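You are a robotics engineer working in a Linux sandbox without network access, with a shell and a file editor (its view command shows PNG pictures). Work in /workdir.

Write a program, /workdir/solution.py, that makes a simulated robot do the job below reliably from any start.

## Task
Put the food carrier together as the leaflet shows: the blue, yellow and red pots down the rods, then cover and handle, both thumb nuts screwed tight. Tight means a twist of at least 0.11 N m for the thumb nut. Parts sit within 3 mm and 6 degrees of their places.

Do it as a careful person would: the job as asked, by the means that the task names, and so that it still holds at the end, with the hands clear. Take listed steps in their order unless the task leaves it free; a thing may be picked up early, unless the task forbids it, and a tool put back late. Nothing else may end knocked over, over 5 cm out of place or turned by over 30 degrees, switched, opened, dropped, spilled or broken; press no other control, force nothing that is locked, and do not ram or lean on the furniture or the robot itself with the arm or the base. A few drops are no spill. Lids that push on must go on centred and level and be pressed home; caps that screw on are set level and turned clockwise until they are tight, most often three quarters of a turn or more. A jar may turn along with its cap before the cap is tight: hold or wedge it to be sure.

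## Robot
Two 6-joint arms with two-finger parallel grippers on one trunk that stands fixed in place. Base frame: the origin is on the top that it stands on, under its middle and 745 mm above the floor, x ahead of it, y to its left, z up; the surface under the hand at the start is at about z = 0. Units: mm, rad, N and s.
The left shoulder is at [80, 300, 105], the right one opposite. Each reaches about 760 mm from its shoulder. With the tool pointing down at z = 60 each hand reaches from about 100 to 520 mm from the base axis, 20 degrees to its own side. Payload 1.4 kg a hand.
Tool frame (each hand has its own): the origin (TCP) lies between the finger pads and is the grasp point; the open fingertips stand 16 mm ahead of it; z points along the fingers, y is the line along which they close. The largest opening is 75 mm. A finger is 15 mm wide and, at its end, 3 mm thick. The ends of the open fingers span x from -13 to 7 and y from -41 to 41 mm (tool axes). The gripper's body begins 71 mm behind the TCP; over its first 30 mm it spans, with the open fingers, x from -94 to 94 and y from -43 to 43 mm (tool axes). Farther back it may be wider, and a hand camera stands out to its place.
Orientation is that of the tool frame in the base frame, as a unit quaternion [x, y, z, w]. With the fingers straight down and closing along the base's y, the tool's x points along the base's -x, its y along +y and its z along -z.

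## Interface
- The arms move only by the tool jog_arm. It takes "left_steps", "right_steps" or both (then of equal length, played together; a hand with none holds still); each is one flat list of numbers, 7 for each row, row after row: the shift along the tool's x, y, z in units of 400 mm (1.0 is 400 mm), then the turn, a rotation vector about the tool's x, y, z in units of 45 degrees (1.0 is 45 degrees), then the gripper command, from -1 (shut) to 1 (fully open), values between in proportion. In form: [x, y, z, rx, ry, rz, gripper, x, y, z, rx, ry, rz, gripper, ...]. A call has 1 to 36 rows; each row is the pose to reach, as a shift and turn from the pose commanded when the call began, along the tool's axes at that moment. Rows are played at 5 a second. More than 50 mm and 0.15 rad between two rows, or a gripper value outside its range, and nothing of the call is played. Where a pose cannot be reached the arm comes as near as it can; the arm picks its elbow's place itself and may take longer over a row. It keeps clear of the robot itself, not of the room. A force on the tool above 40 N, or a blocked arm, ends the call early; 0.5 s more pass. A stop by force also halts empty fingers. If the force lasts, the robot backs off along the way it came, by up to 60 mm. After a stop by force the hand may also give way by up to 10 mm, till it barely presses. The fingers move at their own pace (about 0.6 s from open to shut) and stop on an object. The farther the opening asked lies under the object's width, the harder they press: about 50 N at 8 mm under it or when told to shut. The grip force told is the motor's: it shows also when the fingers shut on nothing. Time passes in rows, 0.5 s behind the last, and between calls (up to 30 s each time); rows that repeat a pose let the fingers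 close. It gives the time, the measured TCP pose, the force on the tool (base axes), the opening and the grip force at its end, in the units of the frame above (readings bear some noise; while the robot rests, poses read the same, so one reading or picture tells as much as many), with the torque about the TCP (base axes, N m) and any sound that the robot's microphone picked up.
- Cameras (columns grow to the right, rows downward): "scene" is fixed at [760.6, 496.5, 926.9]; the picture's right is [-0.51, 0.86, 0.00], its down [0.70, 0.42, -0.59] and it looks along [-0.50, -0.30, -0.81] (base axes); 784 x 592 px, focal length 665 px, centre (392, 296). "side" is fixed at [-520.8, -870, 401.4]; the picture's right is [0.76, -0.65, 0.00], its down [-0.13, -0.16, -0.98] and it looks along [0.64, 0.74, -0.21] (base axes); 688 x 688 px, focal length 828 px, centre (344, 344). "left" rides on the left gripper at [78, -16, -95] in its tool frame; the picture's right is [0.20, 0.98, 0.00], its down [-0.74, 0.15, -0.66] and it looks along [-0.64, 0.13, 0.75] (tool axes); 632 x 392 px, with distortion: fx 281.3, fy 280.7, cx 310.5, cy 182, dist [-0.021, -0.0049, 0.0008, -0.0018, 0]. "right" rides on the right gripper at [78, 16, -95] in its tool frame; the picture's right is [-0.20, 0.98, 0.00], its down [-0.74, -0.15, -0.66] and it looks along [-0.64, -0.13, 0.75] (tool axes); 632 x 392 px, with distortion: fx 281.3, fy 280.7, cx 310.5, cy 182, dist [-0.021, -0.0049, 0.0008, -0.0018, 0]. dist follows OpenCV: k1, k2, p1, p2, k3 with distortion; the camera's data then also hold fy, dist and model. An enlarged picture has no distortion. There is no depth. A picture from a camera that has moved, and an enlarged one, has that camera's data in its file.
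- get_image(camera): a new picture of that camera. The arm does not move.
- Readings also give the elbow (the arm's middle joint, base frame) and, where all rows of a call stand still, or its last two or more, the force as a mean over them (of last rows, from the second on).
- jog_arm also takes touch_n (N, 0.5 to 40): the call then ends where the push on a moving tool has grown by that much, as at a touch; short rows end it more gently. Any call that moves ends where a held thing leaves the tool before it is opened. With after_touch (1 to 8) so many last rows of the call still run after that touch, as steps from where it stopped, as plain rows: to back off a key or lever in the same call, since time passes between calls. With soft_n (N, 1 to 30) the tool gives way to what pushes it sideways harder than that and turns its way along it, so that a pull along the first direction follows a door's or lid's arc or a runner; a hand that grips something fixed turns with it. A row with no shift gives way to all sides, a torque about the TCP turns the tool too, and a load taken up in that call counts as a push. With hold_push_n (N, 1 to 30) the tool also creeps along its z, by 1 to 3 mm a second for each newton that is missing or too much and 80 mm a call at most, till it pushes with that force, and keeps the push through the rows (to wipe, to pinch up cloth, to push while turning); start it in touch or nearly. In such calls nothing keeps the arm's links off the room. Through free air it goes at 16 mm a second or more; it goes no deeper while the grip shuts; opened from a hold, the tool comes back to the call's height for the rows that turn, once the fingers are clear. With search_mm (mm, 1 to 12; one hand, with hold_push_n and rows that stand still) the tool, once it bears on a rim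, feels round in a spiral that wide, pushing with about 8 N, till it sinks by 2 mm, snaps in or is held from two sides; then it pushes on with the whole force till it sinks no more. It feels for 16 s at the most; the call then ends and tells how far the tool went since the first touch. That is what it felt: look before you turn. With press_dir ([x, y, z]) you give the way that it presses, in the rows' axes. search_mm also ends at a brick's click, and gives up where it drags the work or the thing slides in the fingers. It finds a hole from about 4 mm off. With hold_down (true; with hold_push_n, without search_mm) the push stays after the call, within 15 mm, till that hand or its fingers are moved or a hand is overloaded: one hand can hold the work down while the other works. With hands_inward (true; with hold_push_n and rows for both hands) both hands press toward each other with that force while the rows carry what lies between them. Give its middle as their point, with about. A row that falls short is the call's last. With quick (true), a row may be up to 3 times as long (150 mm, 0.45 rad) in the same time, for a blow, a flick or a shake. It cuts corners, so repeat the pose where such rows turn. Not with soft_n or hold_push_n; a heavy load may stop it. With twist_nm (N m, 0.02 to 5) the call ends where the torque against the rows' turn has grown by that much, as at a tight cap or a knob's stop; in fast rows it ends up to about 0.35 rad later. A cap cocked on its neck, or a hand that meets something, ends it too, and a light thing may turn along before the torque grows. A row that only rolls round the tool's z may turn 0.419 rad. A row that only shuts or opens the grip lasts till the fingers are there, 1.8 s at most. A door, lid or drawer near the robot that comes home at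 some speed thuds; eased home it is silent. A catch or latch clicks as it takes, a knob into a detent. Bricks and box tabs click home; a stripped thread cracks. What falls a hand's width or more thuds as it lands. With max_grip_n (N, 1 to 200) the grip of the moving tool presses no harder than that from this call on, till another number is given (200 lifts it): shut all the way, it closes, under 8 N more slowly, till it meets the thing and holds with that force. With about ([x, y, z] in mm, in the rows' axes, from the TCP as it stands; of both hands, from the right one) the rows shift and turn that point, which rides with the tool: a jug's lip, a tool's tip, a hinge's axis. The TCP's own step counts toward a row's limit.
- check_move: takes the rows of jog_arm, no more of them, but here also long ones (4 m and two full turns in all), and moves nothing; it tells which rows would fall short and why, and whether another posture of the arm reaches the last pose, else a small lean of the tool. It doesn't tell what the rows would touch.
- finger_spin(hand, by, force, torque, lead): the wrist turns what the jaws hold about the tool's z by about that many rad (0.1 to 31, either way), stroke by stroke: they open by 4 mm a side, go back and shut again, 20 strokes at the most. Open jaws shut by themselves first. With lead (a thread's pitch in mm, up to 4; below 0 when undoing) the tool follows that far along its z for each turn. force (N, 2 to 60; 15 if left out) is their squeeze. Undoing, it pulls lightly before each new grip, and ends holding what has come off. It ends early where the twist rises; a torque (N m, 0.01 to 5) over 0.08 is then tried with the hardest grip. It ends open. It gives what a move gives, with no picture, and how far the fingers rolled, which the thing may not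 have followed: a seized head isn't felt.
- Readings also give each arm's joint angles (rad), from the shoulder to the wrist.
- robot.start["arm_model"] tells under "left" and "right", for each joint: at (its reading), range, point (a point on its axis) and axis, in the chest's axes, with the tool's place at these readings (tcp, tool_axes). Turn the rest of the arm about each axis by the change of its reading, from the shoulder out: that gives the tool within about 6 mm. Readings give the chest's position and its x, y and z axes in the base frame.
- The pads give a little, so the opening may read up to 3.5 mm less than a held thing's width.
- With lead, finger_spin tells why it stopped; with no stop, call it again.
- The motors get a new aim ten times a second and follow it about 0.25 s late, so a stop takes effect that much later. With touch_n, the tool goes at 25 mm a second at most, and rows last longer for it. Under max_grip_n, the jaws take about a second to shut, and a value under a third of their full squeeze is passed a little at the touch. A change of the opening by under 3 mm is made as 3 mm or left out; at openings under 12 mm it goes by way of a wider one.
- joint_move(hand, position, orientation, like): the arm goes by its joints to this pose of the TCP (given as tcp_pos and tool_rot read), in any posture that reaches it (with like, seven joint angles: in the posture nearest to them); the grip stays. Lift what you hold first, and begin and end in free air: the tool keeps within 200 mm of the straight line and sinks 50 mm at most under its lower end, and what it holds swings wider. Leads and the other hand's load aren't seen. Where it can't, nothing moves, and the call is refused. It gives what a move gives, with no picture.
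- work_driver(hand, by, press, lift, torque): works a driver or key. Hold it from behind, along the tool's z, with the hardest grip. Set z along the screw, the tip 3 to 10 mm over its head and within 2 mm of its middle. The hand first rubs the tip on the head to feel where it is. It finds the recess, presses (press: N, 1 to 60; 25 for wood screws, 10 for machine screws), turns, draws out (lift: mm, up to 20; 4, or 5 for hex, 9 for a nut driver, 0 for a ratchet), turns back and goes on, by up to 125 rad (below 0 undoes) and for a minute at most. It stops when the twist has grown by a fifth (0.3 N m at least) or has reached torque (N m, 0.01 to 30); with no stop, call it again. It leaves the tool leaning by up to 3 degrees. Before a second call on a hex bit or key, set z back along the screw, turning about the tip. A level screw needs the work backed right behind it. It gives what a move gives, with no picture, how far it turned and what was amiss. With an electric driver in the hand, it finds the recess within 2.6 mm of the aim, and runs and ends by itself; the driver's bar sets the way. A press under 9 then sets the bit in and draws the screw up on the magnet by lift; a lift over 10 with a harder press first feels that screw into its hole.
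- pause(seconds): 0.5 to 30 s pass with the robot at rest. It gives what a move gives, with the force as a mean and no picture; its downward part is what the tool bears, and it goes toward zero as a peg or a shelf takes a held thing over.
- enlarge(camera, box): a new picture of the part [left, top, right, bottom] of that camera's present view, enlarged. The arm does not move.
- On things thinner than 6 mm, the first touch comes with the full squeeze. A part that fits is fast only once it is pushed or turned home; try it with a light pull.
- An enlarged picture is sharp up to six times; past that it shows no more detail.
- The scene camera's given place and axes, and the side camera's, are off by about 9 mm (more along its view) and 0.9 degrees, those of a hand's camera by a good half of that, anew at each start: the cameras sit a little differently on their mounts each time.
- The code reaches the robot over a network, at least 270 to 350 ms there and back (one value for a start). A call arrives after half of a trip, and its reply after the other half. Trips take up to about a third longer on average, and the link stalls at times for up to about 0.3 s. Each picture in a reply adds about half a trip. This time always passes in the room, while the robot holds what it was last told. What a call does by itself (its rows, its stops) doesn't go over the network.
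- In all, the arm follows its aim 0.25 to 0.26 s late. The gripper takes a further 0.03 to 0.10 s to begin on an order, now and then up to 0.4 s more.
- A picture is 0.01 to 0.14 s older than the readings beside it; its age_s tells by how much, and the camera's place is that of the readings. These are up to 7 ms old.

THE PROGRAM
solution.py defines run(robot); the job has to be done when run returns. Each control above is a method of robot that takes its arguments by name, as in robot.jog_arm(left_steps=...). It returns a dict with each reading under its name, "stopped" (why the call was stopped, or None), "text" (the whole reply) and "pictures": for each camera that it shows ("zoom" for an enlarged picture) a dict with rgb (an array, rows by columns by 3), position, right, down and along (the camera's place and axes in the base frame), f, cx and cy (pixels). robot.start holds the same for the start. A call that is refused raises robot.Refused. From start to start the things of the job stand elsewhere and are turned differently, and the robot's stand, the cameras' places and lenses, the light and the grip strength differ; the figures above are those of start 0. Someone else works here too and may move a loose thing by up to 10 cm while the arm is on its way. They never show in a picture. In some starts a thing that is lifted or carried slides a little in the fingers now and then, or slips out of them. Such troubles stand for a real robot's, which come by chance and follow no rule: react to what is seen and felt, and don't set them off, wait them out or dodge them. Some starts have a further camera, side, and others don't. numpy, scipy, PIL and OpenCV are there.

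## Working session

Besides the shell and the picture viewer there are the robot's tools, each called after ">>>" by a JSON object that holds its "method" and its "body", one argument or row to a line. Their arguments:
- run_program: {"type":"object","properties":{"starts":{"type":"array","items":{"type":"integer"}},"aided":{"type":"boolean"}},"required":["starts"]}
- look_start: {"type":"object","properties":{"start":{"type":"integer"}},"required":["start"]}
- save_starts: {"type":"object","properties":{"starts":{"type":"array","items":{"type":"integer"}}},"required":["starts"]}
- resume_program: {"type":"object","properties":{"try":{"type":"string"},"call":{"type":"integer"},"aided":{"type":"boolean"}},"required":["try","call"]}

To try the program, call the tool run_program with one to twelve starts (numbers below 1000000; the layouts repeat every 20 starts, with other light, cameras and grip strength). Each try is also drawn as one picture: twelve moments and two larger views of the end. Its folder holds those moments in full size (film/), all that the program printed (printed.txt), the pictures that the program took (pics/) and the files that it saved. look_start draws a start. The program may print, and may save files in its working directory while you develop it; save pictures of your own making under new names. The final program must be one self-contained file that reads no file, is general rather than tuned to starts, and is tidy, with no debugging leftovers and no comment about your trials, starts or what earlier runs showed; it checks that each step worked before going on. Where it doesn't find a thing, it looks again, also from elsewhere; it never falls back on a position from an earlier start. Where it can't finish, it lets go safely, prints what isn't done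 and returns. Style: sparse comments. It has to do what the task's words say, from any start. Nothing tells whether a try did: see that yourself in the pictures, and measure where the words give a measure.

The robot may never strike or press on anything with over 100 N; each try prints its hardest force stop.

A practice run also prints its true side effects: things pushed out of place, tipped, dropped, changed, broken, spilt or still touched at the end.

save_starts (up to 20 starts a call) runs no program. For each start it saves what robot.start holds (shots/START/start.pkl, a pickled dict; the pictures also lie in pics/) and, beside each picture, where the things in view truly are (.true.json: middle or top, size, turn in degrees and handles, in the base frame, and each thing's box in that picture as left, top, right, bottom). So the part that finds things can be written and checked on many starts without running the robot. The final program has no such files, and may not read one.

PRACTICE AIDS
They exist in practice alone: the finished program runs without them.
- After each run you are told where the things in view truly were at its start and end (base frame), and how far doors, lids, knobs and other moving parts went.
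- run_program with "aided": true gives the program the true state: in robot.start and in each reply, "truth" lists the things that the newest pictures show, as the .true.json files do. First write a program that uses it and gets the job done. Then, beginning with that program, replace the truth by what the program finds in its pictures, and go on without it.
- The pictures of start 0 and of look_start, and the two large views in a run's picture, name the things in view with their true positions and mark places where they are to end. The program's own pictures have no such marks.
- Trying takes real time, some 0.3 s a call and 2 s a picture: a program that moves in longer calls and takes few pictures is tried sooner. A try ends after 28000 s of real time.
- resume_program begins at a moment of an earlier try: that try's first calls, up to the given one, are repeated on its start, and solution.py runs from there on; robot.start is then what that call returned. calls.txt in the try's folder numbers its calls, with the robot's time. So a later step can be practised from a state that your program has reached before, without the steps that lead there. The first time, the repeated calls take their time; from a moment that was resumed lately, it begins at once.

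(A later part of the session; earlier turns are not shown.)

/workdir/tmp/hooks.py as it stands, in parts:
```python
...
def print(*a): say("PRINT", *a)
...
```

View /workdir/tmp/a.png

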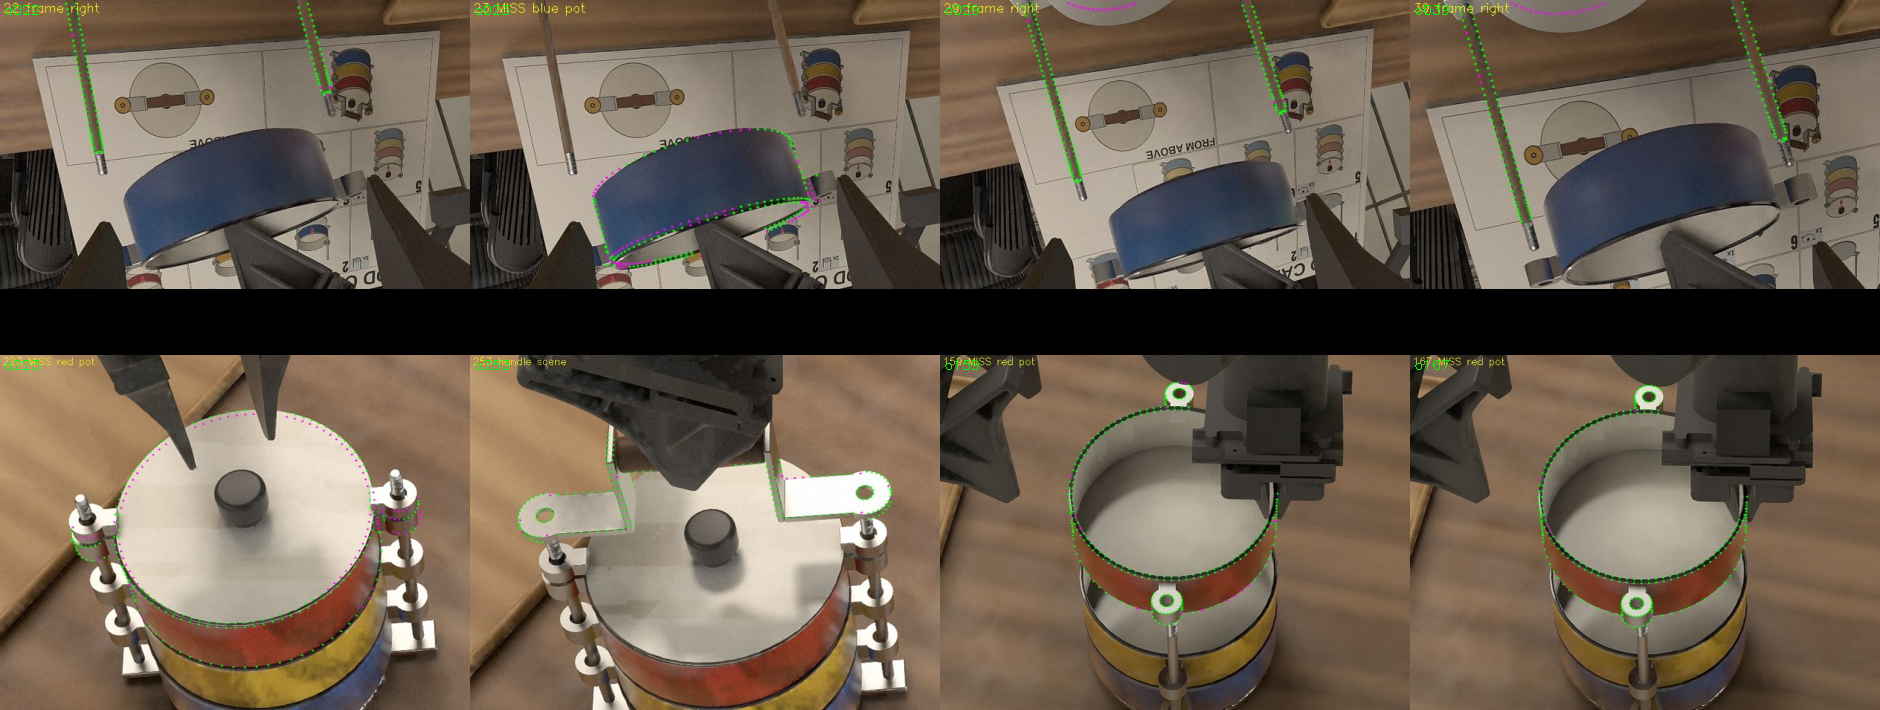

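```bash
cd /workdir && grep -h -E "TAKE|held [0-9]" runs/026_start*/log.txt | awk '/TAKE/{n=$4" "$5} /held/{$1="";$2=""; print n, $0}' | sort | cut -c1-100; grep -B6 -A3 "#223" runs/026_start0/log.txt | cut -c1-150; grep -h RELEASE runs/026_start*/log.txt | cut -c11-90 | sort | head -40
```

```text
blue pot   held 3.8 [ 3.2 -4.9 0.8] [ 1.9 -1.5 1.6]
blue pot   held 3.8 [ 3.3 -4.8 -0.4] [-2.3 0.7 -0. ]
blue pot   held 4.2 [ 0.9 -1.9 0.3] [ 1.8 -0.2 1. ]
blue pot   held 4.2 [-0.5 -1.2 1.7] [ 0.7 -0.1 -0.5]
blue pot   held 4.3 [ 0.2 -1.1 0.4] [ 0.4 0.1 -0.4]
blue pot   held 4.3 [ 0.2 -1.3 -0.1] [ 0.4 0.3 -0.3]
cover left   held 22.6 [-0. 0.3 -0.5] [-0.2 -0. -0.3]
cover left   held 22.6 [0. 0.3 0.4] [-0.1 -0.2 -0.1]
cover right   held 22.8 [-0.1 -0.2 0.2] [-0. 0.1 -0. ]
cover right   held 22.8 [-0.3 -0.6 1.1] [ 0.2 -0.3 0.1]
first thumb   held 23.8 [-0.1 -0. -0.3] [-0.1 0.1 -0. ]
first thumb   held 23.9 [-0.2 0. -1.7] [ 0.2 -0.9 -0. ]
first thumb   held 25.0 [-0.6 -0. -1.2] [-0.3 0.5 0.2]
handle left   held 16.7 [-0.9 -0.8 3.2] [0.7 0.6 0. ]
handle left   held 16.8 [-1.3 -0.2 0.9] [-0.2 -0.3 0.4]
handle left   held 17.2 [-1.2 -0.7 0. ] [-0.2 -0.6 -0.8]
red pot   held 4.2 [ 0.3 -1.2 -0.1] [ 0.7 0.2 -1.2]
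red pot   held 4.2 [-2.4 -0.3 -0.1] [ 1.1 -0.2 5.6]
red pot   held 4.3 [ 0.8 -1.1 -0.2] [ 0.6 -0.3 -0.5]
red pot   held 4.3 [-1. -1.1 0.5] [0.3 0. 0.8]
red pot   held 4.7 [ 1.1 -0.1 -1. ] [1.3 0.3 1.4]
second thumb   held 23.9 [1.1 0.2 1.3] [ 0.3 0.1 -0. ]
second thumb   held 24.8 [ 0.6 0.3 -1. ] [ 0.1 0.4 -0.4]
second thumb   held 25.0 [ 0.3 -0.2 0.6] [ 0.5 0.5 -0.1]
yellow pot   held 3.4 [-7.8 -8. 0.1] [ 0.2 -0.2 9.5]
yellow pot   held 4.2 [-0.7 -1.2 0.2] [0.6 0.1 0.1]
yellow pot   held 4.3 [ 0. -1.2 0.1] [ 0.4 -0.2 0.4]
yellow pot   held 4.3 [ 0.4 -0.7 0. ] [ 0.7 -0.4 0.6]
yellow pot   held 4.7 [-0.5 -1. -1.9] [ 0.5 0. -0.2]
  311 c190   see cover left #220 q 0.80 s 1.3 sh 0.80 d [ 0.9 -0.2 -0.7] 0.1 (387.1 75.0 140.3 yaw -52.9 tilt 0.2)
  311 c190 misfit 1.21 [-6.83 -6.48]
  317 c192 RELEASE cover (0.4 -0.5 122.2 yaw -179.9 tilt 0.1)
  317 c192   LOOSEN cover
  321 c194   see frame right #221 q 0.71 s 1.5 sh 0.25 d [ 0.4 -0.1  1.1] 1.0 (388.8 74.9 0.1 yaw 127.9 tilt 0.1)
  321 c194   see cover right #222 q 0.82 s 1.3 sh 0.78 d [-0.4  1.  -0.8] 0.9 (388.1 75.8 123.0 yaw -53.0 tilt 0.3)
  321 c195   miss red pot scene #223 q 0.54 s 4.4 share 0.81
  321 c195   see yellow pot scene #224 q 0.80 s 2.6 sh 0.59 d [0.2 0.4 1.1] 0.8 (388.8 74.4 46.3 yaw 127.2 tilt 0.1)
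  321 c195   see frame scene #225 q 0.79 s 1.4 sh 0.49 d [-0.1  0.  -0. ] 0.2 (388.5 74.9 0.1 yaw 127.0 tilt 0.1)
  321 c195   see cover scene #226 q 0.83 s 2.7 sh 0.90 d [1.2 0.1 1.2] 0.3 (388.5 75.5 123.1 yaw -53.1 tilt 0.2)
 RELEASE blue pot (272.3 16.8 6.2 yaw 44.9 tilt 2.0)
 RELEASE cover (0.0 0.2 124.8 yaw -0.0 tilt 0.5)
 RELEASE cover (0.1 -0.9 123.7 yaw -179.9 tilt 0.3)
 RELEASE cover (0.4 -0.5 122.2 yaw -179.9 tilt 0.1)
 RELEASE first thumb nut (71.1 1.8 146.6 yaw -165.0 tilt 0.8)
 RELEASE first thumb nut (71.5 -0.5 146.1 yaw -90.1 tilt 0.2)
 RELEASE first thumb nut (73.2 -0.4 146.3 yaw -89.2 tilt 0.2)
 RELEASE handle (-0.9 0.2 136.7 yaw -0.0 tilt 0.3)
 RELEASE handle (0.1 -0.4 138.0 yaw -179.9 tilt 0.4)
 RELEASE handle (0.3 0.6 138.0 yaw -180.0 tilt 0.3)
 RELEASE red pot (-0.1 -0.1 86.5 yaw -0.1 tilt 0.1)
 RELEASE red pot (-0.2 -0.1 86.2 yaw -0.0 tilt 0.1)
 RELEASE red pot (-0.3 -0.1 86.7 yaw 180.0 tilt 0.2)
 RELEASE red pot (-0.8 -0.0 86.4 yaw -0.1 tilt 0.1)
 RELEASE second thumb nut (-71.4 -1.5 146.4 yaw -44.9 tilt 0.6)
 RELEASE second thumb nut (-72.0 0.5 148.5 yaw 30.3 tilt 0.5)
 RELEASE second thumb nut (-72.4 -0.6 146.1 yaw -44.9 tilt 0.4)
 RELEASE yellow pot (-0.6 -0.0 49.8 yaw 0.0 tilt 0.4)
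 RELEASE yellow pot (0.2 -0.5 47.7 yaw -0.0 tilt 0.4)
 RELEASE yellow pot (0.6 -1.5 46.2 yaw 0.1 tilt 0.5)
 RELEASE yellow pot (1.0 -1.6 46.7 yaw 0.1 tilt 0.3)
RELEASE blue pot (-0.3 -0.2 6.9 yaw -180.0 tilt 0.2)
RELEASE blue pot (-1.1 -1.0 6.7 yaw -180.0 tilt 0.1)
RELEASE blue pot (0.0 0.0 5.9 yaw -0.0 tilt 0.2)
RELEASE blue pot (0.2 0.3 7.0 yaw 0.1 tilt 0.3)
RELEASE blue pot (1.4 -0.5 7.1 yaw -0.1 tilt 0.5)
RELEASE yellow pot (-0.6 -0.2 47.1 yaw -0.1 tilt 0.3)
```

```bash
cd /workdir && awk '$1>=545 && $1<=625' runs/026_start3/log.txt | cut -c1-160 | head -36; awk '$1<=60' runs/026_start3/log.txt | cut -c1-170 | grep -v "see " | head -24
```

```text
  548 c208   LOOSEN blue pot
  550 c210   see blue pot left #23 q 0.61 s 2.6 sh 0.58 d [-4.9  5.8 -1.4] 2.2 (357.2 -74.8 40.4 yaw 7.3 tilt 7.6)
  550 c210 held 3.8 [ 3.3 -4.8 -0.4] [-2.3  0.7 -0. ]
  550 c211   LOOSEN blue pot
  550 c211   see blue pot left #24 q 0.74 s 0.6 sh 0.57 d [ 0.  -1.2  0.2] 1.5 (357.2 -75.9 40.6 yaw 7.4 tilt 6.2)
  565 c213 watcher (445.9 -37.9 238.2 yaw -159.7 tilt 95.3)
  565 c214   LOOSEN blue pot
  565 c214   see blue pot left #25 q 0.76 s 0.5 sh 0.57 d [0.3 0.1 1.1] 1.3 (408.7 172.5 173.6 yaw 79.8 tilt 1.7)
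  565 c216   see frame right #26 q 0.76 s 2.3 sh 0.28 d [-5.1  4.5 -2.7] 0.7 (405.7 174.1 -0.1 yaw 79.7 tilt 0.0)
  565 c216   see blue pot right #27 q 0.78 s 1.4 sh 0.93 d [-0.6  1.8 -0.8] 5.3 (407.0 174.4 173.6 yaw 74.7 tilt 1.8)
  565 c216 misfit 6.90 [49.44 46.6 ]
  569 c217 !! None | gap 3.8 F [0.9, 0.3, 0.1] (370.7 216.7 205.7 yaw -136.9 tilt 133.8) load (410.0 173.5 170.6 yaw 75.9 tilt 2.4)
  569 c217 PRINT blue pot: the left arm was out of reach
  569 c217 TROUBLE at send < play < glide < thread < mount
  570 c218 CHECKPOINT rec218
  570 c219   see blue pot left #28 q 0.76 s 0.1 sh 0.56 d [ 0. -0. -0.] 0.0 (409.7 173.6 170.8 yaw 75.9 tilt 2.3)
  572 c220 !! None | gap 3.8 F [-2.2, 2.2, -4.1] (368.0 225.6 206.1 yaw -132.8 tilt 132.1) load (411.0 186.2 170.9 yaw 80.2 tilt 3.8)
  572 c220 PRINT blue pot: the left arm was out of reach
  572 c220 TROUBLE at send < play < travel < thread < mount
  574 c221 CHECKPOINT rec221
  574 c222   see blue pot left #29 q 0.76 s 0.9 sh 0.56 d [-0.1  0.1 -0. ] 0.0 (410.8 186.4 171.1 yaw 80.2 tilt 3.8)
  580 c224 watcher (442.3 -42.0 226.1 yaw -164.7 tilt 91.3)
  580 c225   see blue pot left #30 q 0.75 s 0.6 sh 0.57 d [-0.   0.  -0.1] 0.1 (414.0 174.7 181.7 yaw 80.6 tilt 2.3)
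  580 c227   see frame right #31 q 0.77 s 1.2 sh 0.37 d [-0.4  1.  -1.3] 0.2 (405.4 174.6 -0.2 yaw 79.7 tilt 0.1)
  580 c227   see blue pot right #32 q 0.68 s 3.1 sh 0.86 d [ 0.3 -3.5 -0.4] 0.2 (413.5 173.8 181.2 yaw 80.7 tilt 2.3)
  580 c227 misfit 8.68 [55.77 55.39]
  586 c229   see blue pot left #33 q 0.71 s 0.7 sh 0.56 d [-0.   0.1 -0.1] 0.1 (414.7 174.9 151.9 yaw 80.7 tilt 2.6)
  586 c231   see blue pot right #34 q 0.78 s 2.6 sh 0.93 d [-0.6  0.7  0.7] 0.3 (414.5 175.2 152.5 yaw 80.8 tilt 2.7)
  586 c231 FIND CARRIER
  601 c233 SURVEY ['frame']
  601 c234   matches frame [406. 174.] (150, 150) [('0.74', 0, (405, 173))] 0.4s
  601 c235   matches frame [406. 174.] (35, 35) [('0.75', 0, (405, 174))] 0.2s
  601 c235   see frame scene #35 q 0.75 s 0.3 sh 0.72 d [ 0.2  0.7 -0.6] 0.3 (405.4 174.2 -0.0 yaw 79.7 tilt 0.0)
  601 c235 found frame (405.4 174.2 -0.0 yaw 79.7 tilt 0.0) 0.00 TRUE [400.0, 175.0, 76.0] yaw 80.0 tilt 0 err [ 5.4 -0.8  0.5]
  601 c236   see frame scene #36 q 0.75 s 0.4 sh 0.73 d [ 0.8  1.4 -1.5] 0.1 (405.5 174.2 -0.0 yaw 79.7 tilt 0.0)
  601 c236 carrier (405.5 174.2 -0.0 yaw 79.7 tilt 0.0) TRUE [400.0, 175.0, 76.0] yaw 80.0 tilt 0 err [ 5.4 -0.8  0.5]
    5 c2 SURVEY ['frame', 'pot', 'pot', 'pot', 'cover', 'handle', 'first thumb nut', 'second thumb nut']
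   12 c5   matches frame [360.   0.] (240, 750) [('0.80', 0, (405, 176))] 0.8s
   12 c5   matches pot [360.   0.] (240, 750) [('0.77', 0, (325, 384)), ('0.74', 0, (327, 533))] 0.9s
   12 c5   matches cover [360.   0.] (240, 750) [('0.81', 0, (324, -274))] 0.9s
   12 c5   matches handle [360.   0.] (240, 750) [('0.76', 0, (464, 464))] 0.8s
   12 c5   matches second thumb nut [360.   0.] (240, 750) [] 0.2s
   12 c6   matches cover [ 319. -282.] (35, 35) [('0.82', 0, (326, -272))] 0.2s
   12 c7   matches frame [408. 172.] (35, 35) [('0.79', 0, (408, 174))] 0.2s
   12 c8   matches pot [329. 384.] (35, 35) [('0.81', 0, (329, 384))] 0.2s
   12 c9   matches handle [466. 458.] (35, 35) [('0.79', 0, (464, 457))] 0.2s
   12 c10   matches pot [331. 533.] (35, 35) [('0.79', 0, (332, 534))] 0.2s
   24 c12   matches pot [360. 150.] (150, 150) [] 0.4s
   24 c12   matches second thumb nut [360. 150.] (150, 150) [] 0.1s
   28 c14   matches pot [400 100] (150, 150) [] 0.4s
   28 c14   matches second thumb nut [400 100] (150, 150) [] 0.2s
   32 c16   matches pot [400 300] (150, 150) [('0.81', 0, (317, 399))] 0.4s
   32 c16   matches second thumb nut [400 300] (150, 150) [] 0.2s
   37 c18   matches pot [200 100] (150, 150) [('0.63', 0, (360, 197))] 0.4s
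   37 c18   matches second thumb nut [200 100] (150, 150) [] 0.1s
   50 c21   matches pot [ 400 -100] (150, 150) [('0.81', 0, (323, -142))] 0.4s
   50 c21   matches second thumb nut [ 400 -100] (150, 150) [('0.79', 0, (457, -153)), ('0.78', 0, (459, -234))] 0.2s
   50 c22   matches pot [ 323. -143.] (35, 35) [('0.82', 0, (323, -143))] 0.2s
   50 c23   matches first thumb nut [ 451. -140.] (35, 35) [('0.82', 0, (448, -143))] 0.1s
   50 c24   matches second thumb nut [ 452. -219.] (35, 35) [('0.82', 0, (450, -219))] 0.1s
```

```bash
cd /workdir && cat > solution.py <<'E'
import numpy as np
def run(robot):
    def jog(rows, tag):
        r = robot.jog_arm(left_steps=[float(x) for row in rows for x in row])
        print(tag, r["left_tcp_pos"], r["right_tcp_pos"], r["stopped"], "|", [l for l in r["text"].split("\n") if not l.startswith(("left_", "right_", "time", "chest"))][:3])
    jog([[0,0,-0.1*k,0,0,0,1] for k in range(1,5)], "up 160")
    jog([[0,0,0,0,0,0,1]]*3, "stay")
    jog([[0,0,0.05,0,0,0,1]]*3, "down 20")
    jog([[0,0,0.05,0,0,0,1]]*3, "down 20")
    jog([[0,-0.1*k,0,0,0,0,1] for k in range(1,15)], "right 560")
    jog([[0,0,0,0,0,0,1]]*3, "stay")
    jog([[0,0.05,0,0,0,0,1]]*3, "left 20")
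    jog([[0,0.05,0,0,0,0,1]]*3, "left 20")
E
```

```text
(no output)
```

>>> {"method": "run_program", "body": {
  "starts": [0],
  "aided": true
}}

```text
start 0: the program ran to its end; ended at 12 s after 8 calls; force stops 0; side effects: none; picture: runs/027_start0/film.png
truly, at the start (base frame, mm): carrier frame middle [389.0, 76.0, 76.0], turned 127.0 degrees; blue enamel pot middle [320.0, -133.0, 27.0], turned 0.0 degrees; yellow enamel pot middle [308.0, 550.0, 27.0], turned 0.0 degrees; red enamel pot middle [307.0, 400.0, 27.0], turned 0.0 degrees; enamel cover middle [320.0, -283.0, 20.0], turned 0.0 degrees; carrying handle middle [442.0, 475.0, 32.0], turned -90.0 degrees; thumb nut middle [452.0, -148.0, 13.0], turned -90.0 degrees; thumb nut middle [452.0, -228.0, 13.0], turned -90.0 degrees; cover tray middle [355.0, -208.0, 6.0], turned -90.0 degrees; pot tray middle [342.0, 475.0, 6.0], turned -90.0 degrees; food carrier leaflet middle [605.0, 127.0, 133.0], turned -90.0 degrees; linen tray middle [505.0, -203.0, -157.0], turned -90.0 degrees; brown carton front bottom flap middle [86.0, 237.0, -161.0], turned to 0.0 degrees (shut 90.0, open 0.0)
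truly, at the end (base frame, mm): carrier frame middle [390.0, 76.0, 76.0], turned 126.0 degrees; blue enamel pot middle [320.0, -133.0, 27.0], turned 0.0 degrees; yellow enamel pot middle [308.0, 550.0, 27.0], turned 0.0 degrees; red enamel pot middle [307.0, 400.0, 27.0], turned 0.0 degrees; enamel cover middle [320.0, -283.0, 20.0], turned 0.0 degrees; carrying handle middle [442.0, 475.0, 32.0], turned -90.0 degrees; thumb nut middle [452.0, -148.0, 13.0], turned -90.0 degrees; thumb nut middle [452.0, -228.0, 13.0], turned -90.0 degrees; cover tray middle [355.0, -208.0, 6.0], turned -90.0 degrees; food carrier leaflet middle [605.0, 127.0, 133.0], turned -90.0 degrees; linen tray middle [505.0, -203.0, -157.0], turned -90.0 degrees; pot tray middle [342.0, 475.0, 6.0], turned -90.0 degrees; brown carton front bottom flap middle [86.0, 237.0, -161.0], turned to 0.0 degrees (shut 90.0, open 0.0)
truly, parts that move: brown carton front bottom flap turns from 90 (shut) to 0 (open) degrees: 0 at the start, 0 to 0 on the way, 0 at the end
up 160 [397.5, 294.1, 153.9] [399.0, -294.0, 119.9] None | ['left hand out of reach, approached as far as the arm can: row 2 (row 2: joint 4 at its end (1 is at the shoulder); short by 41.0 mm and 0.0 rad)', "left joints allow a turn about the tool's z of: [2.094, -2.094]"]
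stay [397.2, 294.7, 153.6] [399.0, -294.0, 119.9] None | ["left joints allow a turn about the tool's z of: [2.094, -2.094]"]
down 20 [395.8, 294.2, 133.2] [399.0, -294.0, 119.9] None | ["left joints allow a turn about the tool's z of: [2.094, -2.094]"]
down 20 [395.8, 294.1, 111.2] [399.0, -294.0, 119.9] None | ["left joints allow a turn about the tool's z of: [2.094, -2.094]"]
right 560 [396.3, 73.4, 117.4] [399.0, -294.1, 119.9] None | ['left hand out of reach, approached as far as the arm can: row 6 (row 6: joint 4 at its end (1 is at the shoulder); short by 19.0 mm and 0.0 rad)', "left joints allow a turn about the tool's z of: [0.175, -1.396]"]
stay [396.2, 73.3, 117.4] [399.0, -294.1, 119.9] None | ["left joints allow a turn about the tool's z of: [0.175, -1.396]"]
left 20 [394.0, 91.0, 109.0] [399.0, -294.3, 119.9] None | ["left joints allow a turn about the tool's z of: [2.618, -1.571]"]
left 20 [394.0, 111.5, 111.0] [399.0, -294.1, 119.9] None | ["left joints allow a turn about the tool's z of: [2.618, -1.571]"]
```

```bash
cd /workdir && cat runs/027_start0/printed.txt | cut -c1-520
```

```text
up 160 [397.5, 294.1, 153.9] [399.0, -294.0, 119.9] None | ['left hand out of reach, approached as far as the arm can: row 2 (row 2: joint 4 at its end (1 is at the shoulder); short by 41.0 mm and 0.0 rad)', "left joints allow a turn about the tool's z of: [2.094, -2.094]"]
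stay [397.2, 294.7, 153.6] [399.0, -294.0, 119.9] None | ["left joints allow a turn about the tool's z of: [2.094, -2.094]"]
down 20 [395.8, 294.2, 133.2] [399.0, -294.0, 119.9] None | ["left joints allow a turn about the tool's z of: [2.094, -2.094]"]
down 20 [395.8, 294.1, 111.2] [399.0, -294.0, 119.9] None | ["left joints allow a turn about the tool's z of: [2.094, -2.094]"]
right 560 [396.3, 73.4, 117.4] [399.0, -294.1, 119.9] None | ['left hand out of reach, approached as far as the arm can: row 6 (row 6: joint 4 at its end (1 is at the shoulder); short by 19.0 mm and 0.0 rad)', "left joints allow a turn about the tool's z of: [0.175, -1.396]"]
stay [396.2, 73.3, 117.4] [399.0, -294.1, 119.9] None | ["left joints allow a turn about the tool's z of: [0.175, -1.396]"]
left 20 [394.0, 91.0, 109.0] [399.0, -294.3, 119.9] None | ["left joints allow a turn about the tool's z of: [2.618, -1.571]"]
left 20 [394.0, 111.5, 111.0] [399.0, -294.1, 119.9] None | ["left joints allow a turn about the tool's z of: [2.618, -1.571]"]
```

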